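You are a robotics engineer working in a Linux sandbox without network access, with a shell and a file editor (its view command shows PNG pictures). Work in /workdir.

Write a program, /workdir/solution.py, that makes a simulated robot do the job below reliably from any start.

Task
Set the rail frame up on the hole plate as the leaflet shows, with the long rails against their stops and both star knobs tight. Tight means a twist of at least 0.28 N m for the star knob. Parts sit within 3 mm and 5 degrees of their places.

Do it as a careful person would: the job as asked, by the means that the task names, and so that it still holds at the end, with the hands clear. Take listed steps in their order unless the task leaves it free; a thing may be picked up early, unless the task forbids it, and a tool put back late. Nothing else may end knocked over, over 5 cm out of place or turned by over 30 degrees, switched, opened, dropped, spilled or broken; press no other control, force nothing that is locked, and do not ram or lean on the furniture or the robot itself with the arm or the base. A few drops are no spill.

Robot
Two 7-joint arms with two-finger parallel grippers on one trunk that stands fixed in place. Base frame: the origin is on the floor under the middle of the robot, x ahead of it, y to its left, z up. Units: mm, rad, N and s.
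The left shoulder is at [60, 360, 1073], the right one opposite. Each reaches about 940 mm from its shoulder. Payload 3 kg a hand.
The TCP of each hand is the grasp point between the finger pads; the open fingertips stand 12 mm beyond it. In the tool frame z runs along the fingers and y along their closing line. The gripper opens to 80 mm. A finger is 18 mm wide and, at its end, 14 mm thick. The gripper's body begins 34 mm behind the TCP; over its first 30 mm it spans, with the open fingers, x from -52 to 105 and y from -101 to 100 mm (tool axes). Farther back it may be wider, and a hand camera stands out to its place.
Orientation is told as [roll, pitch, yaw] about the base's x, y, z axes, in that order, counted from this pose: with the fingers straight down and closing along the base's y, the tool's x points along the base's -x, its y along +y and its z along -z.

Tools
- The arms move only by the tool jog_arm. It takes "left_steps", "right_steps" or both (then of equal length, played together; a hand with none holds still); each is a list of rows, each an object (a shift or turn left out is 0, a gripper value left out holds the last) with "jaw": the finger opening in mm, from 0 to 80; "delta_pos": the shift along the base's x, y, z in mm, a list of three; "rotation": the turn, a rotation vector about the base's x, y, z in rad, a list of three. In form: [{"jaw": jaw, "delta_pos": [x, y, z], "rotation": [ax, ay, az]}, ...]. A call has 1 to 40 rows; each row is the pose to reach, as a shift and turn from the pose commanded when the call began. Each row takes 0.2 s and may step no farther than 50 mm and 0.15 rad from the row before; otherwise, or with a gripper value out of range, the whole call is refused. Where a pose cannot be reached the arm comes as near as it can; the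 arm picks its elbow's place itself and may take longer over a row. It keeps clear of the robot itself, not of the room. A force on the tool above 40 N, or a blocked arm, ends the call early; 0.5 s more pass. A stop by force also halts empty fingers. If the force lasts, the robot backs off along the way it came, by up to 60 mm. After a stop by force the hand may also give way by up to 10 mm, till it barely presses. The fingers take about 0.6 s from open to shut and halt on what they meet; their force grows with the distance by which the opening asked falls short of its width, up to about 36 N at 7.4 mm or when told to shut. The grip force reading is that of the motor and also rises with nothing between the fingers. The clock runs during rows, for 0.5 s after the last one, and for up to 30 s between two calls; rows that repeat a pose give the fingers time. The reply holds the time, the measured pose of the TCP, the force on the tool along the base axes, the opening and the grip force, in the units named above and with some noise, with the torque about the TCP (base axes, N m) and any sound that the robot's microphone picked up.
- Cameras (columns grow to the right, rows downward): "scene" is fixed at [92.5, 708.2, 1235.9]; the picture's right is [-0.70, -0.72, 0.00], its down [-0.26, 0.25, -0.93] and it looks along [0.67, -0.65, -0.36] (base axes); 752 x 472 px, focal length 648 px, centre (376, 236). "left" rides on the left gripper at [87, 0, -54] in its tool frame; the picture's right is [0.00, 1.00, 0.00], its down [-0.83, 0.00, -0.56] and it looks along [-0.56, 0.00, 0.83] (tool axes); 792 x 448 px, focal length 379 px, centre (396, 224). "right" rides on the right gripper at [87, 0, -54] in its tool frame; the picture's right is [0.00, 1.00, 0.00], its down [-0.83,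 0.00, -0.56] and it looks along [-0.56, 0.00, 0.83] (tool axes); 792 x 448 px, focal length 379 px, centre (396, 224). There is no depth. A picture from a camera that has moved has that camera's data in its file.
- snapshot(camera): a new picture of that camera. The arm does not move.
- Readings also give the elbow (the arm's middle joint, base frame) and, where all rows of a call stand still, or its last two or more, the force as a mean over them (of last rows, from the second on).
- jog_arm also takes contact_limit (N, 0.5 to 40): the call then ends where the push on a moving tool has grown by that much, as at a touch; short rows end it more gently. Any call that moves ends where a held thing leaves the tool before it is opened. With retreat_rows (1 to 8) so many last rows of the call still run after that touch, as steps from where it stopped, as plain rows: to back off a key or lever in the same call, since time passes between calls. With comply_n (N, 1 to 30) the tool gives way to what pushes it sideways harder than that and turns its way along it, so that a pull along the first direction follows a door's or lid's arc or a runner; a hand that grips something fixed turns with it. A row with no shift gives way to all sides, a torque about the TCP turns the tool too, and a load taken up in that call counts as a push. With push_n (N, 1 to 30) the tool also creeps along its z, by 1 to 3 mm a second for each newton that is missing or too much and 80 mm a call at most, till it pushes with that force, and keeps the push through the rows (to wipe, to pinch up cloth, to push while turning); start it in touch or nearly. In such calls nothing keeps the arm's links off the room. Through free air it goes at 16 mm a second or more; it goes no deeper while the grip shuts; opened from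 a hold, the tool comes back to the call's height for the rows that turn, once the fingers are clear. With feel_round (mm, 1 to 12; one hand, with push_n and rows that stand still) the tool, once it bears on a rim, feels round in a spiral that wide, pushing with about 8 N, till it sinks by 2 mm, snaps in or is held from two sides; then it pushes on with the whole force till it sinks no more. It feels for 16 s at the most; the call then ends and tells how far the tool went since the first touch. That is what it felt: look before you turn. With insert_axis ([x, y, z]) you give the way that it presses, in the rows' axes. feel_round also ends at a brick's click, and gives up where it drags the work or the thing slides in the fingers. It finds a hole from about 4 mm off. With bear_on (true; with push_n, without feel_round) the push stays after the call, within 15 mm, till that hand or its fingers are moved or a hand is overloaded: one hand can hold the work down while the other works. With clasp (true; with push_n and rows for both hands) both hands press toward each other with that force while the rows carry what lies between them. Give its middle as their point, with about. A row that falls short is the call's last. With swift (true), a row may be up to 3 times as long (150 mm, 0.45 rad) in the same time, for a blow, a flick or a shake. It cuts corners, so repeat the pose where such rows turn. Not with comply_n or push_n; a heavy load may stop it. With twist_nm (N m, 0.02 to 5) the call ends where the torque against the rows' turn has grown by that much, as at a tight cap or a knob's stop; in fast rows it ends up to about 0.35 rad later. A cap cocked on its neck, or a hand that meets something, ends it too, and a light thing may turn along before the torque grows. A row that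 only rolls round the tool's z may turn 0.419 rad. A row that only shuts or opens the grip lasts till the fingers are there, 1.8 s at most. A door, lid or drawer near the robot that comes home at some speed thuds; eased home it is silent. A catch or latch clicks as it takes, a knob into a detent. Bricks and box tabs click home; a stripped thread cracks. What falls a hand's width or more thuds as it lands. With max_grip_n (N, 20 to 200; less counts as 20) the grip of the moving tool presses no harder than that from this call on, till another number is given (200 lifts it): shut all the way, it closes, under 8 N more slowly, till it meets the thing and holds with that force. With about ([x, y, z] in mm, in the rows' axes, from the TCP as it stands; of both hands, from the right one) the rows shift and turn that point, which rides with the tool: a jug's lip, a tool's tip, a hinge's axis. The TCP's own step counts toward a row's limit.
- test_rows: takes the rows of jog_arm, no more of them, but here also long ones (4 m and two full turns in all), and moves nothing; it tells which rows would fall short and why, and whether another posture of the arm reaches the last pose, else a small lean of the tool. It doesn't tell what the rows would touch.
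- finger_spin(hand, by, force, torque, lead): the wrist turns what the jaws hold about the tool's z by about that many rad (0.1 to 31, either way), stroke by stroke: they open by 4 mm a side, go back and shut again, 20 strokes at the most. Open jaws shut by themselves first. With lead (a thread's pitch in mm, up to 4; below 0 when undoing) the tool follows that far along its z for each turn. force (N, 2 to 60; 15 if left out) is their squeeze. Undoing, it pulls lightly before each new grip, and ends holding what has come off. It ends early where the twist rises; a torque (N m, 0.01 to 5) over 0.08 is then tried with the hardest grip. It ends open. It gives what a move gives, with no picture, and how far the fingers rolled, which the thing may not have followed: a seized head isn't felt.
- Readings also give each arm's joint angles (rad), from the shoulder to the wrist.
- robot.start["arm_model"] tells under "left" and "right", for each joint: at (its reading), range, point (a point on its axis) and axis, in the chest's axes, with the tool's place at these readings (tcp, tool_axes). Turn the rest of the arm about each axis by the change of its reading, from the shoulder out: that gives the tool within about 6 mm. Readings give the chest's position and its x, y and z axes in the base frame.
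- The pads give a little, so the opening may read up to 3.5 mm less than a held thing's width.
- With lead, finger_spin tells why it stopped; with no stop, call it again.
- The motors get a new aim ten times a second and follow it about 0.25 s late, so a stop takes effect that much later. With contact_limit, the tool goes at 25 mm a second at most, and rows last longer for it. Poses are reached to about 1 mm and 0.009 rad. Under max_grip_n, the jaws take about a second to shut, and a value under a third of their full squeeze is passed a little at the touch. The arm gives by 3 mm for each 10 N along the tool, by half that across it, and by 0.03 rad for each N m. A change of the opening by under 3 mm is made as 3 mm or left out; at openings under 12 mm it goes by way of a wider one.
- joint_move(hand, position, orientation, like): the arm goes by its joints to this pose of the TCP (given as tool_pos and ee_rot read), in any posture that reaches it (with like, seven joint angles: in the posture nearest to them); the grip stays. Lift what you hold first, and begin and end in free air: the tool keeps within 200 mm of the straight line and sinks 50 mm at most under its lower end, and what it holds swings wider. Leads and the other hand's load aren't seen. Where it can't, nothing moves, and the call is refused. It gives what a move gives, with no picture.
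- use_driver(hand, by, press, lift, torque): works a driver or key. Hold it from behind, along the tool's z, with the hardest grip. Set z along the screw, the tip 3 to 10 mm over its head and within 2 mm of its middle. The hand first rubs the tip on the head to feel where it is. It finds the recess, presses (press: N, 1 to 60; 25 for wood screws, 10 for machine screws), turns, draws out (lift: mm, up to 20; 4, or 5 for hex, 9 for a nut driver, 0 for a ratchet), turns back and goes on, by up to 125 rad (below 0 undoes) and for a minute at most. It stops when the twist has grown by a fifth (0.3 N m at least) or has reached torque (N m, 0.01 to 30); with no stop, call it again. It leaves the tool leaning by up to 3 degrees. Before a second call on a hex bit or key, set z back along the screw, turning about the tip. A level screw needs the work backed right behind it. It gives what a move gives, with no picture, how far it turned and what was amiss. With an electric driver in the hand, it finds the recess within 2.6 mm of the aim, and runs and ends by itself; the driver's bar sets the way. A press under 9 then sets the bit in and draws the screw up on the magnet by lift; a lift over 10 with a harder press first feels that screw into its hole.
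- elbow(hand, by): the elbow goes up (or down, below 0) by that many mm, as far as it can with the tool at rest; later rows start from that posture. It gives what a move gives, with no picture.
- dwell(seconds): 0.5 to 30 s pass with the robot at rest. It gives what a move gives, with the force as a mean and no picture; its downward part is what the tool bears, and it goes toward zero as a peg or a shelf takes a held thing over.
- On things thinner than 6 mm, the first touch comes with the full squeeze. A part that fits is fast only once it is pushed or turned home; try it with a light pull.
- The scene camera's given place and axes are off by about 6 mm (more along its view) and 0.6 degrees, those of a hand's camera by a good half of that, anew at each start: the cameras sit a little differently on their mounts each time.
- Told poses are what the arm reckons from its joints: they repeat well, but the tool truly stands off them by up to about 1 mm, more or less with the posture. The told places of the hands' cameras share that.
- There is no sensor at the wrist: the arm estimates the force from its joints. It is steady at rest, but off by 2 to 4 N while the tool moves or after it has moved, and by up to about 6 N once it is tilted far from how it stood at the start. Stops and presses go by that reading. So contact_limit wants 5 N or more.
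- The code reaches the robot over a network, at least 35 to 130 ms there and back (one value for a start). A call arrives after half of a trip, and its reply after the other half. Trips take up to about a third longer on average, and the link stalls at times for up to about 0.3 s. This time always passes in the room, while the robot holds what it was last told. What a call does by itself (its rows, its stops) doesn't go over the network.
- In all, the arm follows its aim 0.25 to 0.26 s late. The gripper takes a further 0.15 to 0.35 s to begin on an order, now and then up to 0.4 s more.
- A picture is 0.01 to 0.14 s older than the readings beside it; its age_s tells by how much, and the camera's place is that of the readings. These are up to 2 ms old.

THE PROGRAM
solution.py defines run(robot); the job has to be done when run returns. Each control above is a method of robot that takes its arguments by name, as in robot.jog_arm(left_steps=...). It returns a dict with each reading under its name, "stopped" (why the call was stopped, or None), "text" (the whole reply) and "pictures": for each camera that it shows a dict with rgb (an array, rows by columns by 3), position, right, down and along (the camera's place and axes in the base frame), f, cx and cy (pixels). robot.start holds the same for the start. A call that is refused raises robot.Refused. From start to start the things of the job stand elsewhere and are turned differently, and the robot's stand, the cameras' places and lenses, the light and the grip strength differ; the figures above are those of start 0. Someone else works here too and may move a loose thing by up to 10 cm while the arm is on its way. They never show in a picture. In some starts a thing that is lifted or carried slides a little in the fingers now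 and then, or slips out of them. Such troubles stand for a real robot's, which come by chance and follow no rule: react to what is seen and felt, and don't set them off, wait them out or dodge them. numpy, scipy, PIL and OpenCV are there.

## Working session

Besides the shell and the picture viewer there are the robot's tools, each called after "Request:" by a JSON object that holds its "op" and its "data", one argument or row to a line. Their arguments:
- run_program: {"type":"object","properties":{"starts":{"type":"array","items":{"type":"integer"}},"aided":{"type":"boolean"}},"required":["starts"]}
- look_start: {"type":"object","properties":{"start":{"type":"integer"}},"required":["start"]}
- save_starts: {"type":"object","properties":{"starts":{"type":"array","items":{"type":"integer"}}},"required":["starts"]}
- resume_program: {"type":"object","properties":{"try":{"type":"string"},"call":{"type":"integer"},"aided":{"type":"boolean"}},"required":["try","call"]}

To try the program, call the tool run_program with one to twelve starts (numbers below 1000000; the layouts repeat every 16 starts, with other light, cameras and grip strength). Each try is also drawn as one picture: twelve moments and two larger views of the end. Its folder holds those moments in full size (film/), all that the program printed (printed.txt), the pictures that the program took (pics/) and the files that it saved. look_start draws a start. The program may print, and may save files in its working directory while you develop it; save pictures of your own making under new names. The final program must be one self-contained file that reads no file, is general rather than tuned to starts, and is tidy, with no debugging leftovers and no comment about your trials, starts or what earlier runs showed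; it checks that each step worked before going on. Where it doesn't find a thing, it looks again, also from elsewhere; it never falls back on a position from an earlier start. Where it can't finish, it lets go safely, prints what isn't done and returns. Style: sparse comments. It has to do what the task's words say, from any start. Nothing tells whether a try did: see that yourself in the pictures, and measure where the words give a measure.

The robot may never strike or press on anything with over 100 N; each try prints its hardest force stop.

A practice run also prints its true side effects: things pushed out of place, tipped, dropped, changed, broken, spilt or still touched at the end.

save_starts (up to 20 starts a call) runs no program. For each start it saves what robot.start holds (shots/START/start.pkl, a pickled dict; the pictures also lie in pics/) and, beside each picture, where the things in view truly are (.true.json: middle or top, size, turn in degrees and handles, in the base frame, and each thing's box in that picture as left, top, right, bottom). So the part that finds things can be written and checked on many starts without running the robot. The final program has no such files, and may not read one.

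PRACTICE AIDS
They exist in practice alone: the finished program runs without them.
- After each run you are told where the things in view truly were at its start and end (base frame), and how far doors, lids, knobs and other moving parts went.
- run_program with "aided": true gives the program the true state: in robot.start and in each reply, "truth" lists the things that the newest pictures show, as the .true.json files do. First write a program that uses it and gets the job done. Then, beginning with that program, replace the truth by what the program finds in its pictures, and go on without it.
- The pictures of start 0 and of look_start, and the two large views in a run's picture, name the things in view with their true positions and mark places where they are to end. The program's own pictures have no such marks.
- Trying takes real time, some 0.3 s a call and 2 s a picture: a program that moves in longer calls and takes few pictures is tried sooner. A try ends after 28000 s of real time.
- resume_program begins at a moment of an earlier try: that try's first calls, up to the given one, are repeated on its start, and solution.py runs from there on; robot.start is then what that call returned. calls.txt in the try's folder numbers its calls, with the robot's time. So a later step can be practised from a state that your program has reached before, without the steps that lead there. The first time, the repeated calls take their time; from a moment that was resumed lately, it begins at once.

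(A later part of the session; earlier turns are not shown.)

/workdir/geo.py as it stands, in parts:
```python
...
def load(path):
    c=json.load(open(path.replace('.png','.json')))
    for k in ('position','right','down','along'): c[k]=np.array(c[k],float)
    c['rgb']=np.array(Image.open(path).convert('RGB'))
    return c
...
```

```bash
cd /workdir && cat src/i_job.py; cat ev.sh; cat dev.py; cat src/y_r4.py
```

```text
# ---------------------------------------------------------------- moving a part

class Fitter(Bench):
    """Takes single parts from where they lie to where they belong."""

    def plan(self, part, start, place):
        """How to take a part to a place in one grip: (hand, grip, tool at the start, tool at the place)."""
        here, there = (self.cloud(T, but=part, also=[Part(part.shape, T)]) for T in (start, place))
        spinning = part.shape is KNOB and place[2, 3] > 40
        grips = [grip for grip in GRIPS[part.shape] if not spinning or lean(grip.tool) < 0.01]
        for hand in sorted((self.left, self.right), key=lambda hand: -hand.side * start[1, 3]):
            best, least = None, np.inf
            for grip in sorted(grips, key=lambda grip: grip.cost):
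                if grip.cost >= least:
                    break
                cost, take = best_tool(hand, start, part.shape, grip.taking, grip.jaw, here)
                if grip.cost + cost < least:
                    more, put = best_tool(hand, raised(place, 2), part.shape, grip.tool, grip.jaw, there)
                    if grip.cost + cost + more < least:
                        best, least = (hand, grip, take, raised(put, -2)), grip.cost + cost + more
            if best:
                return best
        return None

    def grasp(self, hand, part, grip, tool):
        """Closes the fingers on a part; false if it is not where it was thought to be."""
        self.other(hand).park()
        before, on_part = part.pose, inverse(part.pose) @ tool
        hand.travel(raised(tool, 42), jaw=grip.jaw)
        if not self.refind(hand.look(), part) or apart(before, part.pose) > 4:
            self.search(part, before)
            return False
        tool = part.pose @ on_part
        hand.settle(raised(tool, 20), within=1.0)
        if hand.feel_to(tool) < 2.5:
            slip = (inverse(hand.tool) @ tool)[:3, 3] * [1, 0, 1]
            if abs(hand.set_jaw(0) - grip.width + 1) < 2.6:
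                hand.part, hand.width = part, grip.width
                hand.grip = shifted(inverse(on_part @ inverse(grip.taking) @ grip.tool), slip)
                part.pose = None
                return True
            hand.set_jaw(grip.jaw)
        hand.move(raised(tool, 42), step=20)
        return False

    def fetch(self, part, place):
        """Takes a part up in a grip that suits its place; returns the hand and its pose at that place."""
        for _ in range(7):
            plan = self.plan(part, part.pose, place)
            if plan is None:
                if not self.relay(part, place) and not self.nudge(part, place):
                    raise Trouble(f'there is no way to grip the {part.shape.name}')
                continue
            hand, grip, take, put = plan
            if self.grasp(hand, part, grip, take):
                hand.move(raised(hand.tool, 27), step=9)
                return hand, put
        raise Setback(f'the {part.shape.name} could not be taken')

    def free_spots(self, part):
        """Places where a part may be set down for a while."""
        if part.shape in (PIN, POST):
            spots = [pose([x, y, -20]) for x in (-100, -50) for y in (-25, 25)]
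        else:
            yaw = np.pi / 2 * (part.shape.length > 100)
            spots = [pose([-182, y, TABLE], turn(z=yaw)) for y in (-10, -70, 50, -130, 110)]
        return [T for T in spots if self.room(part, T) > 5]

    def relay(self, part, place):
        """Sets a part down where it can be gripped anew for its place, if there is such a spot."""
        for spot in self.free_spots(part):
            if apart(spot, part.pose) > 5 and self.plan(part, part.pose, spot) and self.plan(part, spot, place):
                self.bring(part, spot, 20 if part.shape in (PIN, POST) else 6)
                return True
        return False

    def nudge(self, part, place):
        """Hooks a part with the fingertips' edge and draws it out from beside whatever hems it in."""
        shape = part.shape
        around = self.cloud(part.pose, but=part)
        hands = sorted((self.left, self.right), key=lambda hand: -hand.side * part.pose[1, 3])
        for way, side, hand, flip in itertools.product((20, 32, 45), (1, -1), hands, (1, -1)):
            shift = -side * way * part.pose[:3, 1]
            edge = pose([0, side * (shape.width / 2 + 2.5), shape.height - 3.5], aim(flip * side * np.pi / 2, flip * 0.35))
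            tool = part.pose @ edge @ pose([9 * flip, 0, -12])
            clear = hand.reaches(tool) and clearance(raised(tool, 4), 0, around) > 0
            end = shifted(part.pose, shift)
            if clear and self.room(part, end) > 1 and self.plan(part, end, place):
                self.other(hand).park()
                hand.travel(raised(tool, 42), jaw=0)
                before = part.pose
                if self.refind(hand.look(), part) and apart(before, part.pose) < 3:
                    tool = part.pose @ inverse(before) @ tool
                    hand.settle(raised(tool, 10))
                    hand.feel_to(tool, step=2, force=6)
                    hand.feel_to(shifted(hand.tool, shift), step=4, force=12)
                    hand.move(raised(hand.tool, 20), step=10)
                self.search(part, end)
                return True
        return False

    def aimed(self, hand, place):
        """The tool's pose that puts the held part on a place, by a fresh look at both."""
        picture = hand.look()
        hand.grip = held_at(picture, hand.part.shape, hand.grip)
        offset = plate_offset(picture)
        note('plate offset', offset)  #D
        return shifted(turned_like(place, hand.tool @ hand.grip, hand.part.shape), offset) @ inverse(hand.grip)

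    def thread_on(self, hand, place, put, entry):
        """Lowers the held part into a hole or slot, or over a stud, that it meets `entry` above its place."""
        hand.travel(raised(put, entry + 12))
        for _ in range(3):
            tool = self.aimed(hand, place)
            hand.settle(raised(tool, entry + 4))
            if hand.feel_to(raised(tool, entry - 6), step=2.0) < 2.5 and hand.feel_to(tool, step=3.5) < 3:
                return
            hand.move(raised(tool, entry + 12), step=8)
        raise Setback(f'the {hand.part.shape.name} does not go into its place')

    def let_go(self, hand):
        part, hand.part = hand.part, None
        part.pose = hand.tool @ hand.grip
        hand.set_jaw(hand.width + 11)
        hand.move(raised(hand.tool, 42), step=15)

    def measure(self, picture, part, place):
        """How far a part is seen to be off its place: a shift and a turn, endless if it is not seen there."""
        shape, best = part.shape, (None, 0.33)
        guess = turned_like(place, part.pose, shape)
        for angle in np.arange(4) * shape.period / 4 if shape is KNOB else [0]:
            found = fit([picture], shape, spun(guess, angle), resting(shape, 1.5, 2.0), covers=self.covers(place, part))
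            note('sits', shape.name, found[0][:3, 3] - place[:3, 3] - plate_offset(picture), round(1000 * wrap(heading(found[0]) - heading(guess))), round(found[1], 2))  #D
            best = max(best, found, key=lambda option: option[1])
        overlay(picture, shape, guess if best[0] is None else best[0], 'sits')  #D
        if best[0] is None:
            return np.full(3, np.inf), np.inf
        twist = wrap(heading(best[0]) - heading(guess))
        part.pose = spun(guess, twist)
        return best[0][:3, 3] - place[:3, 3] - plate_offset(picture), twist * isinstance(shape, Block)

    def sits(self, picture, part, place):
        shift, twist = self.measure(picture, part, place)
        return np.abs(shift).max() < 2.2 and abs(twist) < 0.07

    def check(self, hand, part, place):
        """Makes sure, by a second look from elsewhere if need be, that a part sits on its place."""
        if not self.sits(hand.look(), part, place):
            if not self.sits(self.overview(hand, *place[:2, 3] - [30, 0], height=120), part, place):
                part.pose, part.seen = None, place
                raise Setback(f'the {part.shape.name} does not sit on its place')

    def bring(self, part, place, entry):
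        hand, put = self.fetch(part, place)
        self.thread_on(hand, place, put, entry)
        self.let_go(hand)
        self.check(hand, part, place)

    def put_aside(self, hand):
        """Frees a hand: what it still holds is set down on a free spot, what it lost is noted."""
        part = hand.part
        if hand.read('opening') < 8:
            hand.part, part.seen = None, hand.tool
            return
        for spot in self.free_spots(part):
            around = self.cloud(spot, also=[Part(part.shape, spot)])
            cost, put = best_tool(hand, raised(spot, 3), part.shape, inverse(hand.grip), hand.width + 11, around)
            if cost < np.inf:
                self.thread_on(hand, spot, raised(put, -3), 20 if part.shape in (PIN, POST) else 6)
                self.let_go(hand)
                return
        raise Trouble(f'there is no room to set the {part.shape.name} down')


# ---------------------------------------------------------------- the job

PIN_HOLES = ((100, 125), (-100, -125), (-100, 125), (50, 175), (-50, 175), (100, -125))
RAIL_X, END_STOP, KNOB_SEAT = 67.5, 162.5, 50.0


def rail_at(x, y, skew=0.0):
    """A long rail's pose on the plate with its left end at (x, y), that end swung away by `skew`."""
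    return pose([x, y, 0], turn(z=np.pi / 2 - skew)) @ pose([-LONG_RAIL.length / 2, 0, 0])


class Job(Fitter):
    def steps(self):
        steps = [('finding the parts', self.survey)]
        steps += [(f'stop pin {n}', self.set_peg, PIN, *xy) for n, xy in enumerate(PIN_HOLES, 1)]
        steps += [('earth post', self.set_peg, POST, 0, -175)]
        sides = list(zip(('left', 'right'), STUDS))
        steps += [(f'{side} short rail', self.set_on_stud, SHORT_RAIL, stud) for side, stud in sides]
        steps += [('far long rail', self.lay_far_rail), ('sliding the far long rail home', self.slide_home, RAIL_X),
                  ('near long rail', self.set_near_rail), ('long rails against their stops', self.seat_rails)]
        steps += [(f'{side} clamp bar', self.set_on_stud, BAR, raised(stud, 30)) for side, stud in sides]
        steps += [(f'{side} washer', self.set_on_stud, WASHER, raised(stud, 42)) for side, stud in sides]
        for side, stud in sides:
            steps += [(f'{side} star knob', self.start_knob, stud), (f'tightening the {side} knob', self.tighten, stud)]
        return steps + [('the last check', self.inspect)]

    def persist(self, step, *arguments):
        for _ in range(5):
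            try:
                for hand in (self.left, self.right):
                    if hand.part:
                        self.put_aside(hand)
                return step(*arguments)
            except Setback as setback:
                print(f'Setback: {setback}.')
                note('SETBACK', setback)  #D
        raise Trouble('it failed five times')

    def loose(self, shape, key=lambda T: T[0, 3]):
        parts = [part for part in self.parts if part.shape is shape and not part.placed]
        for part in parts:
            if part.pose is None and part.seen is not None:
                self.search(part, part.seen)
                return part
        if all(part.pose is None for part in parts):
            self.search(parts[0], np.eye(4))
        return min((part for part in parts if part.pose is not None), key=lambda part: key(part.pose))

    def placed(self, shape, near):
        return min((part for part in self.parts if part.shape is shape and part.placed),
                   key=lambda part: apart(part.pose, near))

    def set_peg(self, shape, x, y):
        part = self.loose(shape)
        self.bring(part, pose([x, y, -20]), 20)
        part.placed = True

    def set_on_stud(self, shape, place):
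        part = self.loose(shape)
        self.bring(part, place, STUD.height - place[2, 3])
        part.placed = True

    def lay_far_rail(self):
        """The far slot's middle is out of reach, so the rail is laid into the slot's right end."""
        part = self.loose(LONG_RAIL, key=lambda T: T[1, 3])
        self.bring(part, rail_at(75.9, 8, 0.067), 38)
        part.placed = True

    def slide_home(self, x):
        """Takes a long rail by its right end, steers it past short rail and pin, and pushes it to the end pin."""
        hand, part, grip = self.right, self.placed(LONG_RAIL, rail_at(x, 80)), Grip(40, 28, 0.46, along=-151)
        part.pose = turned_like(part.pose, rail_at(0, 0), LONG_RAIL)
        end = part.pose[1, 3] + LONG_RAIL.length / 2
        if not self.grasp(hand, part, grip, part.pose @ grip.tool):
            raise Setback('the long rail could not be gripped at its end')
        for out, y, skew in ((3.5, 70, 0.02), (-1.0, 105, -0.002), (-0.5, 156, 0)):
            if y > end:
                way = rail_at(x + np.sign(x) * out, y, np.sign(x) * skew)
                note('left over', hand.feel_to(raised(way, 0.6) @ inverse(hand.grip)))
        self.push_home(hand)

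    def set_near_rail(self):
        part, place = self.loose(LONG_RAIL), rail_at(-RAIL_X - 0.6, END_STOP - 15)
        hand, put = self.fetch(part, place)
        self.thread_on(hand, place, put, 38)
        hand.move(shifted(hand.tool, [0.3, 8, 0.6]), step=4)
        self.push_home(hand)
        part.placed = True

    def push_home(self, hand):
        hand.move(shifted(hand.tool, [0, 18, 0]), step=1.0, contact_limit=8)
        note('end at', (hand.tool @ hand.grip)[:3, 3])  #D
        self.let_go(hand)

    def seat_rails(self):
        """Opens the fingers between the long rails, which sets both against their side pins, and checks them."""
        hand, tool = self.right, pose([0, -25, 26], aim(-np.pi / 2, 0))
        self.left.park()
        hand.travel(raised(tool, 25), jaw=50)
        if hand.feel_to(tool) < 3:
            hand.set_jaw(70)
            hand.set_jaw(50)
        picture = self.overview(hand, -30, 0, height=150)
        for x in (RAIL_X, -RAIL_X):
            place = rail_at(x, END_STOP)
            shift, twist = self.measure(picture, self.placed(LONG_RAIL, place), place)
            if np.abs(shift[:2]).max() > 1.2 or abs(twist) > 0.01:
                self.slide_home(x)
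                raise Setback('a long rail was not against its stops')

    def start_knob(self, stud):
        part, place = self.loose(KNOB), raised(stud, STUD.height)
        hand, put = self.fetch(part, place)
        hand.travel(raised(put, 12))
        tool = self.aimed(hand, place)
        if lean(tool) > 0.05:
            raise Setback('the star knob is cocked in the fingers')
        hand.settle(raised(tool, 3))
        hand.move(raised(tool, -7), step=1, contact_limit=6)
        note('knob base', (hand.tool @ hand.grip)[:3, 3])  #D
        hand.part, part.pose, part.placed = None, hand.tool @ hand.grip, True

    def tighten(self, stud):
        hand, part = self.left if stud[1, 3] > 0 else self.right, self.placed(KNOB, stud)
        for _ in range(6):
            if hand.call('finger_spin', hand=hand.name, by=31, force=20, torque=0.6, lead=1.5):
                break
        hand.move(raised(hand.tool, 42), step=15)
        self.check(hand, part, raised(stud, KNOB_SEAT))

    def inspect(self):
        for hand, y in ((self.left, 90), (self.right, -90)):
            self.other(hand).park()
            picture = self.overview(hand, -30, y, height=170)
            for part in self.parts:
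                if part.placed and hand.side * part.pose[1, 3] > -5:
                    self.sits(picture, part, part.pose)
            hand.park()
#!/bin/bash
# ev.sh run from to [width]
sed -n "/^STEP $2/,/^STEP $3/p" runs/$1/log.txt | grep -v '^     o\|^STATE\|^plate offset' | sed "s/TEXT .* joints allow a turn about the tool's z of: \[[^]]*\]//; s/stopped in row \([0-9]*\) ([a-z]* hand): the force on the tool changed.*/TOUCH\1/; s/{'contact_limit': \([0-9.]*\)}/c\1/; s/  */ /g" | grep -v '^ | TOUCH' | cut -c1-${4:-150}
import glob,json,sys,time,re
import numpy as np, cv2
from PIL import Image
import geo
for _f in sorted(glob.glob('/workdir/src/[a-w]_*.py')): exec(compile(open(_f).read(),_f,'exec'))
np.set_printoptions(precision=2,suppress=True,linewidth=160)
def cals(run):
    out={}
    for l in open(run+'/printed.txt'):
        m=re.match(r'CAL (\w+) (\[.*?\]) (\[.*?\]) (\S+) (\S+)',l)
        if m: out[m[1]]=(np.array(eval(m[2])),pose(eval(m[3]),turn(z=float(m[4]))))
    return out
def draw(pic,items,scale=2,gam=0.7):
    im=(255*(pic.raw['rgb']/255)**gam).astype(np.uint8)
    im=cv2.resize(im,None,fx=scale,fy=scale,interpolation=cv2.INTER_CUBIC)
    for shape,T,*rest in items:
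        p,n,s,_=seen_edges(pic,shape,T)
        for u in (pic.project(p)+0.5)*scale-0.5:
            cv2.circle(im,(int(round(u[0]*16)),int(round(u[1]*16))),12,(255,0,255),-1,cv2.LINE_AA,4)
        if rest:
            u=pic.project(apply(T,[0,0,shape.height]))*scale
            cv2.putText(im,rest[0],(int(u[0])-20,int(u[1])),0,0.5,(255,255,0),1,cv2.LINE_AA)
    return im
def grid(ims,cols,out):
    h=max(i.shape[0] for i in ims);w=max(i.shape[1] for i in ims)
    M=np.zeros((h*((len(ims)+cols-1)//cols),w*cols,3),np.uint8)
    for k,i in enumerate(ims): M[k//cols*h:k//cols*h+i.shape[0],k%cols*w:k%cols*w+i.shape[1]]=i
    Image.fromarray(M).save(out)
import pickle
SHAPES={s.name:s for s in (PIN,POST,WASHER,KNOB,SHORT_RAIL,LONG_RAIL,BAR)}
def note(*a): pass
def overlay(*a): pass
def loadpic(f):
    d=pickle.load(open(f,'rb'));p=Picture(d['raw'],d['jaw']);p.camera=d['camera'];p.eye=p.camera[:3,3];p.tool=d['tool']
    return p,SHAPES[d['shape']],d['T']


def run(robot):
    job = Job(robot)
    load_state(job, '/workdir/runs/013_start200/state_18.pkl')
    hand = job.left
    def torque(n=8):
        v = [robot.dwell(seconds=0.5)['left_moment'][2] for _ in range(n)]
        return '%.2f +- %.2f' % (np.mean(v), np.std(v))
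    def angle():
        p = hand.look()
        best = max((fit([p], KNOB, spun(raised(STUDS[0], 50), a), resting(KNOB, 1.0, 3)) for a in np.arange(4) * KNOB.period / 4), key=lambda o: o[1])
        return '%.3f z %.2f (%.2f)' % (heading(best[0]) % KNOB.period, best[0][2, 3], best[1])
    T = hand.tool
    hand.move(pose(T[:3, 3], turn(z=2 * KNOB.period + 0.1) @ T[:3, :3]))
    print('free', torque(2), angle())
    T = hand.tool
    hand.move(pose(T[:3, 3], turn(z=-0.1) @ T[:3, :3]))
    print('free', torque(2), angle())
    hand.play([{'jaw': 0}] * 2, max_grip_n=200)
    print('shut', torque(), angle(), heading(hand.tool))
    for sign, n, step in ((-1, 22, 0.07),):
        for k in range(n):
            hand.play([{'rotation': [0, 0, sign * step * i / 5]} for i in (1, 2, 3, 4, 5, 5)])
            print(sign, '%.3f' % heading(hand.tool), torque(), angle(), hand.read('opening'), hand.reply['stopped'], hand.reply.get('sound'))
    hand.set_jaw(55)
    print('free', torque(), angle())
```

View /workdir/start0/pics/000_scene.png

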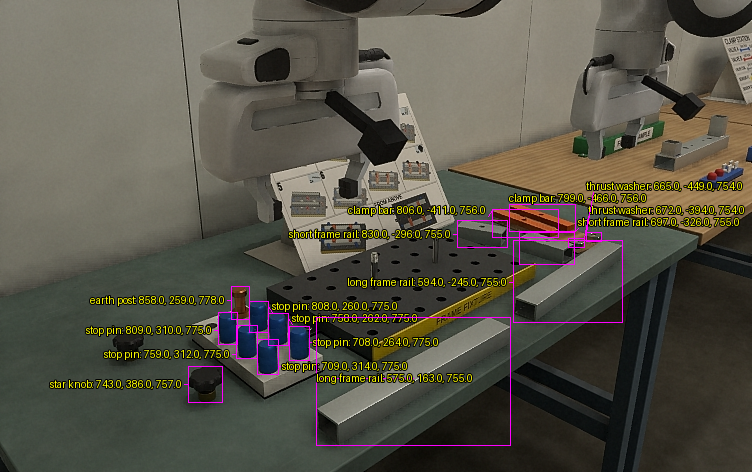

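```bash
cd /workdir && ls runs | tail -50 | tr '\n' ' '; for d in runs/013_*; do echo "== $d"; cat $d/printed.txt | cut -c1-200 | head -12; done; ls runs/013_start200 | grep -v '^o[0-9]' | tr '\n' ' '
```

```text
002_start1 003_start3 004_start3 006_start3 007_start3 008_start100 008_start101 008_start102 008_start104 008_start107 008_start109 008_start111 008_start114 009_start3 010_start3 011_start3 012_start3 013_start193 013_start196 013_start197 013_start198 013_start199 013_start200 013_start202 013_start203 013_start204 013_start205 013_start206 013_start207 014_start200 015_start200 016_start200 == runs/013_start193
Setback: the stop pin slipped out of the fingers.
Setback: the right hand did not get where it was sent.
Setback: the right hand did not get where it was sent.
Setback: the right hand did not get where it was sent.
Setback: the right hand did not get where it was sent.
Setback: the right hand did not get where it was sent.
TROUBLE right short rail it failed five times
19
== runs/013_start196
Setback: the stop pin slipped out of the fingers.
Setback: the short rail does not go into its place.
TROUBLE right short rail there is no room to set the short rail down
20
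== runs/013_start197
Setback: the right hand did not get where it was sent.
28
== runs/013_start198
Setback: the stop pin slipped out of the fingers.
Setback: the washer slipped out of the fingers.
33
== runs/013_start199
Setback: the stop pin does not go into its place.
Setback: the stop pin does not go into its place.
Setback: the stop pin does not go into its place.
Setback: the stop pin does not go into its place.
Setback: the stop pin does not go into its place.
Setback: the stop pin does not go into its place.
TROUBLE stop pin 6 it failed five times
21
== runs/013_start200
Setback: the right hand did not get where it was sent.
Setback: the left hand did not get where it was sent.
Setback: the left hand did not get where it was sent.
Setback: the left hand did not get where it was sent.
Setback: the left hand did not get where it was sent.
Setback: the left hand did not get where it was sent.
TROUBLE right star knob it failed five times
24
== runs/013_start202
Setback: the star knob slipped out of the fingers.
TROUBLE right star knob a star knob was not found
31
== runs/013_start203
Setback: the right hand did not get where it was sent.
Setback: the right hand did not get where it was sent.
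Setback: the right hand did not get where it was sent.
Setback: the right hand did not get where it was sent.
Setback: the right hand did not get where it was sent.
TROUBLE long rails against their stops it failed five times
20
== runs/013_start204
28
== runs/013_start205
Setback: the earth post slipped out of the fingers.
TROUBLE earth post a earth post was not found
23
== runs/013_start206
Setback: the right hand did not get where it was sent.
Setback: the right hand did not get where it was sent.
Setback: the right hand did not get where it was sent.
Setback: the right hand did not get where it was sent.
Setback: the right hand did not get where it was sent.
TROUBLE long rails against their stops it failed five times
20
== runs/013_start207
Setback: the short rail slipped out of the fingers.
Setback: the right hand did not get where it was sent.
Setback: the right hand did not get where it was sent.
Setback: the right hand did not get where it was sent.
Setback: the right hand did not get where it was sent.
Setback: the right hand did not get where it was sent.
TROUBLE long rails against their stops it failed five times
22
calls.txt film film.png log.txt pics printed.txt solution.py state_00.pkl state_01.pkl state_02.pkl state_03.pkl state_04.pkl state_05.pkl state_06.pkl state_07.pkl state_08.pkl state_09.pkl state_10.pkl state_11.pkl state_12.pkl state_13.pkl state_14.pkl state_15.pkl state_16.pkl state_17.pkl state_18.pkl state_19.pkl 
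```

```bash
cd /workdir && cat t_plan.py; cat sheet.py; nproc; free -g; ls shots | tr '\n' ' '; python - <<'E'
import json,glob
f=sorted(glob.glob('shots/0/pics/*scene*.true.json'))
print(f)
d=json.load(open(f[0]))
print(type(d))
for t in (d if isinstance(d,list) else d.get('things',d)): print(t)
E
```

```text
from dev import *
from t_det2 import truth,NAME
class Rb: start={}
H={n:Hand(Rb,n) for n in ('left','right')}
for h in H.values(): h.plate=pose([780,-20,768])
SH={'stop pin':PIN,'earth post':POST,'star knob':KNOB,'long frame rail':LONG_RAIL,'short frame rail':SHORT_RAIL,'clamp bar':BAR,'thrust washer':WASHER}
def parts(st):
    out={}
    for t in truth(st):
        if t['name'] in SH: out[tuple(t['centre'])]=Part(SH[t['name']],pose([t['centre'][0]-780,t['centre'][1]+20,t['foot_top_z'][0]-768],turn(z=np.radians(t['yaw']))))
    return list(out.values())
fixed=[Part(PLATE,pose([0,0,-28])),Part(STUD,pose([0,75,0])),Part(STUD,pose([0,-75,0]))]
pins=[Part(PIN,pose([x,y,-20])) for x,y in ((100,125),(100,-125),(-100,125),(-100,-125),(50,175),(-50,175))]+[Part(POST,pose([0,-175,-20]))]
def cloud(ps,at):
    c=np.vstack([apply(p.pose,p.shape.cloud) for p in ps]);return c[np.linalg.norm(c[:,:2]-at[:2,3],axis=1)<150]
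if __name__=='__main__':
  for st in range(16):
    ps=parts(st);out=[]
    for p in ps:
        if p.shape in (SHORT_RAIL,BAR,WASHER):
            cl=cloud(fixed+pins+ps,p.pose);best=(np.inf,None)
            tgt=pose([0,75,{SHORT_RAIL:0,BAR:30,WASHER:42}[p.shape]]);cl2=cloud(fixed+pins+[Part(p.shape,tgt)]+([Part(SHORT_RAIL,pose([0,75,0]))] if p.shape is not SHORT_RAIL else []),tgt)
            for g in sorted(GRIPS[p.shape],key=lambda g:g.cost):
                if g.cost>best[0]: break
                c,T=best_tool(H['right'],p.pose,p.shape,g.taking,g.jaw,cl)
                if c+g.cost<best[0]:
                    c2,T2=best_tool(H['right'],raised(tgt,2),p.shape,g.tool,g.jaw,cl2)
                    if c+c2+g.cost<best[0]: best=(c+c2+g.cost,g,T,c,c2)
            if best[1] is None: out.append('%s NONE %s %.0f'%(p.shape.name,p.pose[:2,3],np.degrees(heading(p.pose))))
            elif best[0]>3: out.append('%s %.1f(%.1f %.1f) gap %.1f %s'%(p.shape.name[:5],best[0],best[3],best[4],clearance(best[2],best[1].jaw,cl),best[1].tool[:3,3]))
    print(st,out)
import sys,glob
from PIL import Image,ImageDraw
out=sys.argv[1];cols=int(sys.argv[2]);sc=float(sys.argv[3]);fs=sys.argv[4:]
w,h=int(792*sc),int(448*sc)
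M=Image.new('RGB',(w*cols,h*((len(fs)+cols-1)//cols)))
for i,f in enumerate(fs):
    im=Image.open(f).convert('RGB').resize((w,h),Image.LANCZOS);ImageDraw.Draw(im).text((3,3),f.split('/')[-1],fill=(255,255,0))
    M.paste(im,((i%cols)*w,(i//cols)*h))
M.save(out)
2
               total        used        free      shared  buff/cache   available
Mem:               3           0           3           0           0           3
Swap:              0           0           0
0 1 10 11 12 13 14 15 16 17 18 19 2 3 32 33 4 48 49 5 6 7 8 9 ['shots/0/pics/000_scene.true.json']
<class 'dict'>
{'name': 'stop pin', 'centre': [709.0, 314.0, 775.0], 'size': [25.0, 25.0, 58.0], 'yaw': -92.0, 'tilt': 0, 'foot_top_z': [746.0, 804.0], 'box': [257, 339, 278, 374]}
{'name': 'stop pin', 'centre': [708.0, 264.0, 775.0], 'size': [25.0, 25.0, 58.0], 'yaw': -92.0, 'tilt': 0, 'foot_top_z': [746.0, 804.0], 'box': [289, 326, 309, 360]}
{'name': 'stop pin', 'centre': [759.0, 312.0, 775.0], 'size': [25.0, 25.0, 58.0], 'yaw': -92.0, 'tilt': 0, 'foot_top_z': [746.0, 804.0], 'box': [236, 325, 257, 358]}
{'name': 'stop pin', 'centre': [758.0, 262.0, 775.0], 'size': [25.0, 25.0, 58.0], 'yaw': -92.0, 'tilt': 0, 'foot_top_z': [746.0, 804.0], 'box': [268, 313, 288, 345]}
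{'name': 'stop pin', 'centre': [809.0, 310.0, 775.0], 'size': [25.0, 25.0, 58.0], 'yaw': -92.0, 'tilt': 0, 'foot_top_z': [746.0, 804.0], 'box': [218, 312, 237, 344]}
{'name': 'stop pin', 'centre': [808.0, 260.0, 775.0], 'size': [25.0, 25.0, 58.0], 'yaw': -92.0, 'tilt': 0, 'foot_top_z': [746.0, 804.0], 'box': [249, 301, 268, 332]}
{'name': 'earth post', 'centre': [858.0, 259.0, 778.0], 'size': [26.0, 26.0, 64.0], 'yaw': -92.0, 'tilt': 0, 'foot_top_z': [746.0, 810.0], 'box': [231, 286, 249, 319]}
{'name': 'long frame rail', 'centre': [575.0, 163.0, 755.0], 'size': [324.0, 40.0, 30.0], 'yaw': -91.0, 'tilt': 0, 'foot_top_z': [740.0, 770.0], 'box': [316, 317, 510, 445]}
{'name': 'short frame rail', 'centre': [697.0, -326.0, 755.0], 'size': [93.0, 40.0, 30.0], 'yaw': 2.0, 'tilt': 0, 'foot_top_z': [740.0, 770.0], 'box': [519, 232, 574, 264]}
{'name': 'clamp bar', 'centre': [806.0, -411.0, 756.0], 'size': [160.0, 25.0, 12.0], 'yaw': -7.0, 'tilt': 0, 'foot_top_z': [750.0, 762.0], 'box': [492, 209, 558, 237]}
{'name': 'thrust washer', 'centre': [672.0, -394.0, 754.0], 'size': [30.0, 30.0, 8.0], 'yaw': -97.0, 'tilt': 0, 'foot_top_z': [750.0, 758.0], 'box': [568, 238, 584, 247]}
{'name': 'long frame rail', 'centre': [594.0, -245.0, 755.0], 'size': [324.0, 40.0, 30.0], 'yaw': -86.0, 'tilt': 0, 'foot_top_z': [740.0, 770.0], 'box': [513, 240, 622, 322]}
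{'name': 'short frame rail', 'centre': [830.0, -296.0, 755.0], 'size': [93.0, 40.0, 30.0], 'yaw': 20.0, 'tilt': 0, 'foot_top_z': [740.0, 770.0], 'box': [457, 220, 507, 247]}
{'name': 'clamp bar', 'centre': [799.0, -466.0, 756.0], 'size': [160.0, 25.0, 12.0], 'yaw': -7.0, 'tilt': 0, 'foot_top_z': [750.0, 762.0], 'box': [509, 204, 575, 231]}
{'name': 'thrust washer', 'centre': [665.0, -449.0, 754.0], 'size': [30.0, 30.0, 8.0], 'yaw': -97.0, 'tilt': 0, 'foot_top_z': [750.0, 758.0], 'box': [586, 232, 601, 241]}
{'name': 'star knob', 'centre': [743.0, 386.0, 757.0], 'size': [42.0, 41.0, 35.0], 'yaw': -96.0, 'tilt': 0, 'foot_top_z': [740.0, 775.0], 'box': [188, 366, 222, 402]}
```

```bash
cd /workdir && ./ev.sh 013_start204 'far long rail' 'left clamp bar' 170; echo; ./ev.sh 013_start204 'left star knob' 'zzz' 170 | head -70; grep TRUTH runs/013_start204/log.txt | head -30
```

```text
STEP far long rail 405 323
 407.5 r jog 3 [-11.85 -75.06 135.33] F [0.6, 0.7, 1.9] jaw 50.8 0.1 
 412.1 r jog 20 [-202.92 -178.17 41.63] F [-0.7, 1.6, 1.7] jaw 50.8 0.2 
refind long rail [-203.6 -178.16 -27.59] [-0.79 0.02 0.1 ] 0.77 True
 413.5 r jog 4 [-203.58 -178.51 20.86] F [-0.3, 1.8, 1.2] jaw 50.8 0.0 
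 415.3 r jog 6 c9.0 [-203.38 -177.6 0.16] F [0.4, 0.6, 1.5] jaw 50.8 0.1 
 417.2 r jog 2 [-203.38 -177.7 0.26] F [0.3, 0.7, 1.4] jaw 40.0 28.1 
 418.8 r jog 5 [-203.58 -178.11 26.56] F [0.5, 0.2, -2.5] jaw 40.0 27.8 
 426.6 r jog 34 [ 64.92 -153.18 78.26] F [-1.2, 0.2, -0.8] jaw 40.0 27.9 
grip long rail [ 0. 0.3 -0.01] [ 0.23 -5.61 -4.27] 0.84 0.87
 427.9 r jog 2 [ 64.86 -154.51 70.24] F [0.3, -0.6, -0.9] jaw 40.0 27.9 
 428.9 r jog 2 [ 65.16 -153.71 69.04] F [0.6, -1.0, -1.8] jaw 40.0 27.8 
 430.7 r jog 6 c9.0 [ 65.46 -153.71 60.24] F [0.1, 0.5, -1.4] jaw 40.0 27.7 
 433.5 r jog 11 c9.0 [ 65.16 -154.21 28.24] F [-0.3, 0.6, -0.1] jaw 40.0 27.4 
 434.6 r jog 2 [ 65.16 -154.21 28.34] F [-0.6, 0.4, 2.1] jaw 50.8 0.1 
 436.2 r jog 5 [ 65.26 -154.21 69.74] F [0.1, 0.1, 1.9] jaw 50.8 0.0 
sits long rail [ 0.54 -0.25 1.17] 6 0.88
STEP sliding the far long rail home 436 323
 438.6 r jog 3 [ 65.39 -154.07 135.04] F [-1.3, 0.5, 2.3] jaw 50.8 0.1 
 440.8 r jog 8 [ 55.92 -304.31 70.34] F [1.0, -0.3, 2.7] jaw 50.8 0.1 
refind long rail [ 66.15 -153.86 0.24] [ 1.09 -0.22 0.24] 0.81 True
 442.3 r jog 4 [ 56.84 -304.99 48.21] F [0.2, 0.4, 3.0] jaw 50.8 0.0 
 443.9 r jog 5 c9.0 [ 57.04 -304.69 28.01] F [-0.3, -0.4, 2.9] jaw 50.8 0.1 
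 445.2 r jog 2 [ 57.24 -304.89 28.11] F [0.5, 0.3, 2.7] jaw 40.0 27.5 
 448.6 r jog 14 c9.0 [ 64.68 -242.56 27.81] F [-1.5, -0.8, 3.0] jaw 40.0 28.5 
left over 0.7411298992858866
 450.8 r jog 8 c9.0 [ 67.04 -208.35 28.51] F [0.5, -0.4, 2.3] jaw 40.0 28.5 
left over 0.2945498234887333
 453.1 r jog 12 c9.0 [ 67.32 -179.95 28.21] F [0.1, -1.8, 1.7] jaw 40.0 27.8 TOUCH9
 454.3 r jog 6 c9.0 [ 67.12 -179.95 28.21] F [-0.5, -3.3, 2.5] jaw 40.0 27.8 TOUCH3
left over 22.84216813012338
 456.3 r jog 20 c8 [ 67.62 -179.85 28.71] F [-0.4, -1.6, 2.7] jaw 40.0 27.5 TOUCH7
end at [ 67.48 -28.71 1.09]
 457.7 r jog 2 [ 66.62 -179.75 28.81] F [-0.4, -0.7, 1.7] jaw 50.8 0.2 
 459.3 r jog 5 [ 67.42 -179.65 70.41] F [0.6, -0.3, 1.5] jaw 50.8 0.0 
STEP near long rail 459 323
 464.2 r jog 16 [-310.28 -490.43 260.21] F [-0.7, -0.3, 2.0] jaw 50.8 0.1 
 472.3 l jog 38 [-153.24 221.75 42.07] F [0.1, -0.8, 0.1] jaw 51.2 0.0 
refind long rail [-152.76 202.72 -27.68] [0.04 0. 0.27] 0.95 True
 473.8 l jog 4 [-153.38 223.47 20.46] F [0.4, 0.2, -0.7] jaw 51.2 0.1 
 475.6 l jog 6 c9.0 [-153.28 222.27 0.26] F [1.5, 0.7, 1.6] jaw 51.2 0.1 
 477.0 l jog 2 [-153.28 222.37 0.36] F [0.9, 1.1, 2.0] jaw 40.0 28.0 
 478.6 l jog 5 [-153.68 222.77 27.06] F [-0.2, -0.1, -3.7] jaw 40.0 27.8 
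 481.9 l jog 14 [-67.55 5.08 78.16] F [-0.3, -0.3, -2.4] jaw 40.0 28.1 
grip long rail [-0. -0.06 0.53] [ -0. -16.77 -3.18] 0.85 0.89
 483.3 l jog 2 [-68.51 5.61 69.72] F [0.3, -1.0, -2.2] jaw 40.0 28.0 
 484.3 l jog 2 [-67.81 4.81 68.22] F [0.8, 0.1, -3.8] jaw 40.0 27.7 
 486.0 l jog 6 c9.0 [-67.91 4.91 60.42] F [1.3, 0.6, -2.6] jaw 40.0 27.7 
 488.8 l jog 11 c9.0 [-67.71 5.11 28.32] F [2.8, -1.0, -0.3] jaw 40.0 28.4 
 490.2 l jog 4 [-67.71 13.01 28.02] F [2.0, -1.7, -3.7] jaw 40.0 28.1 
 493.7 l jog 20 c8 [-68.01 20.71 28.52] F [1.5, -2.1, -3.0] jaw 40.0 27.9 TOUCH15
end at [-68.05 1.02 1.2 ]
 495.1 l jog 2 [-67.61 20.81 28.32] F [0.4, -0.7, 0.3] jaw 50.8 0.1 
 496.7 l jog 5 [-67.91 20.91 69.82] F [0.7, 0.6, -2.0] jaw 50.8 0.1 
STEP long rails against their stops 464 497
 505.5 l jog 36 [-310.06 490.49 260.62] F [0.1, -1.0, -1.0] jaw 50.8 0.1 
 513.3 r jog 36 [ -0.63 -24.43 50.91] F [0.6, -0.8, 1.2] jaw 50.8 0.0 
 515.1 r jog 6 c9.0 [ -0.13 -25.53 26.41] F [-0.3, 0.2, 2.4] jaw 50.8 0.0 
 516.5 r jog 2 [ -0.23 -24.93 27.01] F [-0.1, 2.3, 2.9] jaw 68.0 0.0 
 517.8 r jog 2 [ -0.03 -24.93 26.21] F [-0.8, 0.3, 2.4] jaw 50.4 0.0 
 519.4 r jog 5 [ 0.17 -24.93 135.01] F [0.4, -0.3, 1.8] jaw 50.4 0.1 
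 523.8 r jog 19 [-29.63 -0.05 150.41] F [0.3, 0.5, 2.1] jaw 80.0 0.0 
sits long rail [ 0.3 -0.51 -0.35] -1 0.36
sits long rail [-0.06 0.13 0.04] -1 0.84
STEP left clamp bar 524 506

STEP left star knob 626 506
 636.0 r jog 40 [-265.08 -429.84 241.83] F [0.6, -0.4, 2.5] jaw 40.8 0.0 
 638.1 r jog 8 [-309.83 -489.83 260.23] F [-0.4, 0.6, 0.6] jaw 40.8 0.0 
 646.7 l jog 40 [-99.95 417.61 139.62] F [0.3, -0.6, -0.9] jaw 50.8 0.0 
 648.7 l jog 7 [-92.15 414.61 42.82] F [0.8, -0.7, 1.2] jaw 50.8 0.1 
refind star knob [-93.22 414.61 -28.26] [-0.61 -0.43 -0.19] 0.68 True
 650.2 l jog 4 [-92.74 415.04 19.96] F [0.8, -0.7, -0.6] jaw 50.8 0.2 
 651.8 l jog 5 c9.0 [-93.84 414.14 1.36] F [1.3, 1.2, -0.3] jaw 50.8 0.1 
 653.6 l jog 2 [-93.84 414.04 1.36] F [1.2, 1.1, -0.3] jaw 40.0 28.1 
 655.2 l jog 5 [-93.54 414.64 28.46] F [-1.2, -1.1, -2.2] jaw 40.0 27.4 
 658.8 l jog 15 [ -0.6 74.85 103.26] F [0.2, -1.2, -1.8] jaw 40.0 28.3 
grip star knob [ 0.13 0.03 -0.22] [ -0.18 -12.01 -1.08] 0.64 0.67
 660.3 l jog 2 [-0.36 74.51 96.26] F [-0.8, -1.2, 0.3] jaw 40.0 27.9 
 661.3 l jog 2 [-0.06 76.01 95.66] F [-0.2, -0.3, -0.3] jaw 40.0 28.0 
 662.2 l jog 2 [-0.56 74.81 95.86] F [0.4, -0.2, -0.6] jaw 40.0 28.1 
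 664.7 l jog 12 c6 [-0.66 75.11 91.96] F [0.1, 0.1, -1.3] jaw 40.0 28.5 TOUCH10
knob base [-0.18 74.98 62.12]
STEP tightening the left knob 638 665
 730.8 l fin 0 {'by': 31, 'force': 20, 'torque': 0.6, 'lead': 1.5} [ 0.24 74.61 88.26] F [-1.3, 0.1, -0.4] jaw 61.6 0.1 
 TEXT fingers rolled: 16.232 | strokes: 6
 795.6 l fin 0 {'by': 31, 'force': 20, 'torque': 0.6, 'lead': 1.5} [ 0.74 75.31 85.96] F [0.5, -0.7, -0.5] jaw 61.6 0.1 
 TEXT fingers rolled: 15.708 | strokes: 6
 843.9 l fin 0 {'by': 31, 'force': 20, 'torque': 0.6, 'lead': 1.5} [-0.36 75.01 84.16] F [1.4, 0.9, 0.1] jaw 61.6 0.0 the twist at the wrist rose to the torque asked for 
 TEXT fingers rolled: 6.772 | strokes: 5 | stopped: the twist at the wrist rose to the torque asked for
 845.5 l jog 5 [ -0.56 75.01 125.96] F [-0.1, -0.2, -0.4] jaw 61.6 0.0 
sits star knob [ 0.51 -0.29 -0.84] -166 0.62
sits star knob [-2.16 0.69 -0.61] 169 0.19
sits star knob [ 0.52 -0.3 -0.85] 729 0.58
sits star knob [ 0.52 -0.29 -0.85] 731 0.58
STEP right star knob 638 846
 848.0 l jog 2 [ -0.56 75.25 134.89] F [0.5, -0.7, -1.2] jaw 61.6 0.0 
 853.7 l jog 26 [ 64.7 418.26 43.39] F [0.2, -1.1, -0.5] jaw 52.4 0.0 
refind star knob [ 64.55 418.28 -28.57] [-0.2 -0.13 -0.51] 0.6 True
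 855.3 l jog 4 [ 64.5 418.75 20.52] F [1.3, -0.4, -0.3] jaw 52.4 0.0 
 857.1 l jog 6 c9.0 [ 64.5 417.85 0.42] F [0.2, 0.0, -0.2] jaw 52.4 0.1 
 859.0 l jog 2 [ 64.5 417.85 0.42] F [0.3, -0.1, 0.0] jaw 40.0 27.9 
 860.5 l jog 5 [ 64.8 417.95 27.32] F [0.7, 0.5, -1.7] jaw 40.0 28.3 
 865.3 l jog 21 [-181.85 -10.28 18.82] F [-0.2, -0.9, -0.9] jaw 40.0 27.8 
grip star knob [0.12 0.01 0.3 ] [ -0.73 -11.98 0.97] 0.64 0.67
 866.8 l jog 2 [-182.59 -9.95 11.32] F [0.1, -1.1, -1.3] jaw 40.0 28.1 
 868.8 l jog 7 c9.0 [-181.79 -9.55 0.82] F [0.2, -1.3, 1.4] jaw 40.0 28.4 
 869.7 l jog 2 c9.0 [-181.99 -9.65 0.92] F [0.8, -0.9, -0.1] jaw 40.0 28.0 
 871.1 l jog 2 [-182.29 -9.65 -0.28] F [-0.1, -0.4, 0.4] jaw 52.0 0.1 
 872.7 l jog 5 [-182.19 -10.25 42.22] F [-0.6, -0.1, -1.3] jaw 52.0 0.0 
sits star knob [ 0.31 0.14 -0.27] 10 0.6
sits star knob [ 0.31 0.15 -0.27] 11 0.59
sits star knob [ 0.66 -1.53 1.6 ] 437 0.18
sits star knob [ 0.31 0.15 -0.27] 906 0.58
 881.5 l jog 40 [-280.53 375.73 231.26] F [-0.2, -1.3, 0.6] jaw 52.0 0.0 
 884.5 l jog 12 [-310.75 490.73 260.26] F [0.4, -1.1, -2.2] jaw 52.0 0.0 
 893.1 r jog 40 [-199.65 -77.77 152.73] F [0.2, -0.3, 1.9] jaw 52.8 0.1 
 896.0 r jog 12 [-182.14 -9.59 42.93] F [-0.8, 1.6, 2.2] jaw 52.8 0.1 
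refind star knob [-181.98 -10.58 -28.24] [ 0.02 -0.58 -0.24] 0.68 True
 897.5 r jog 4 [-181.96 -10.5 20.97] F [0.4, 0.8, 2.2] jaw 52.8 0.1 
 898.5 r jog 2 [-181.76 -11.2 20.97] F [0.1, 0.4, 2.3] jaw 52.8 0.0 
 900.3 r jog 6 c9.0 [-182.46 -10.9 0.57] F [-0.8, 0.0, 0.6] jaw 52.8 0.0 
 902.2 r jog 2 [-182.46 -11. 0.47] F [-0.5, -0.1, 0.7] jaw 40.0 27.2 
 903.7 r jog 5 [-182.26 -10.4 27.77] F [-0.1, 1.6, 0.4] jaw 40.0 27.6 
 906.7 r jog 12 [ 0.01 -75.54 103.37] F [0.2, 1.6, 0.5] jaw 40.0 28.0 
grip star knob [0.41 0.14 0.26] [ -2.88 -10.86 0.4 ] 0.66 0.69
 908.2 r jog 2 [ -0.57 -73.92 95.1 ] F [-1.0, 0.7, 0.7] jaw 40.0 27.9 
 909.1 r jog 2 [ 0.14 -74.92 94.4 ] F [-0.9, 0.8, 1.0] jaw 40.0 28.2 
 911.4 r jog 11 c6 [ 0.04 -74.92 91.3 ] F [-1.8, 0.4, 1.1] jaw 40.0 28.0 TOUCH9
knob base [ 0.23 -75.04 62.75]
STEP tightening the right knob 911 884
 981.0 r fin 0 {'by': 31, 'force': 20, 'torque': 0.6, 'lead': 1.5} [ 1.13 -74.21 87.4 ] F [0.6, 1.0, 1.5] jaw 61.6 0.1 
 TEXT fingers rolled: 20.769 | strokes: 7
 1045.1 r fin 0 {'by': 31, 'force': 20, 'torque': 0.6, 'lead': 1.5} [ -0.97 -74.62 84.6 ] F [-0.2, 0.4, 0.4] jaw 61.6 0.1 
 TEXT fingers rolled: 15.533 | strokes: 6
 1093.2 r fin 0 {'by': 31, 'force': 20, 'torque': 0.6, 'lead': 1.5} [ 0.04 -75.02 83.7 ] F [-0.2, 1.0, 0.3] jaw 61.6 0.0 the twist at the wrist rose to the torque asked f
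```

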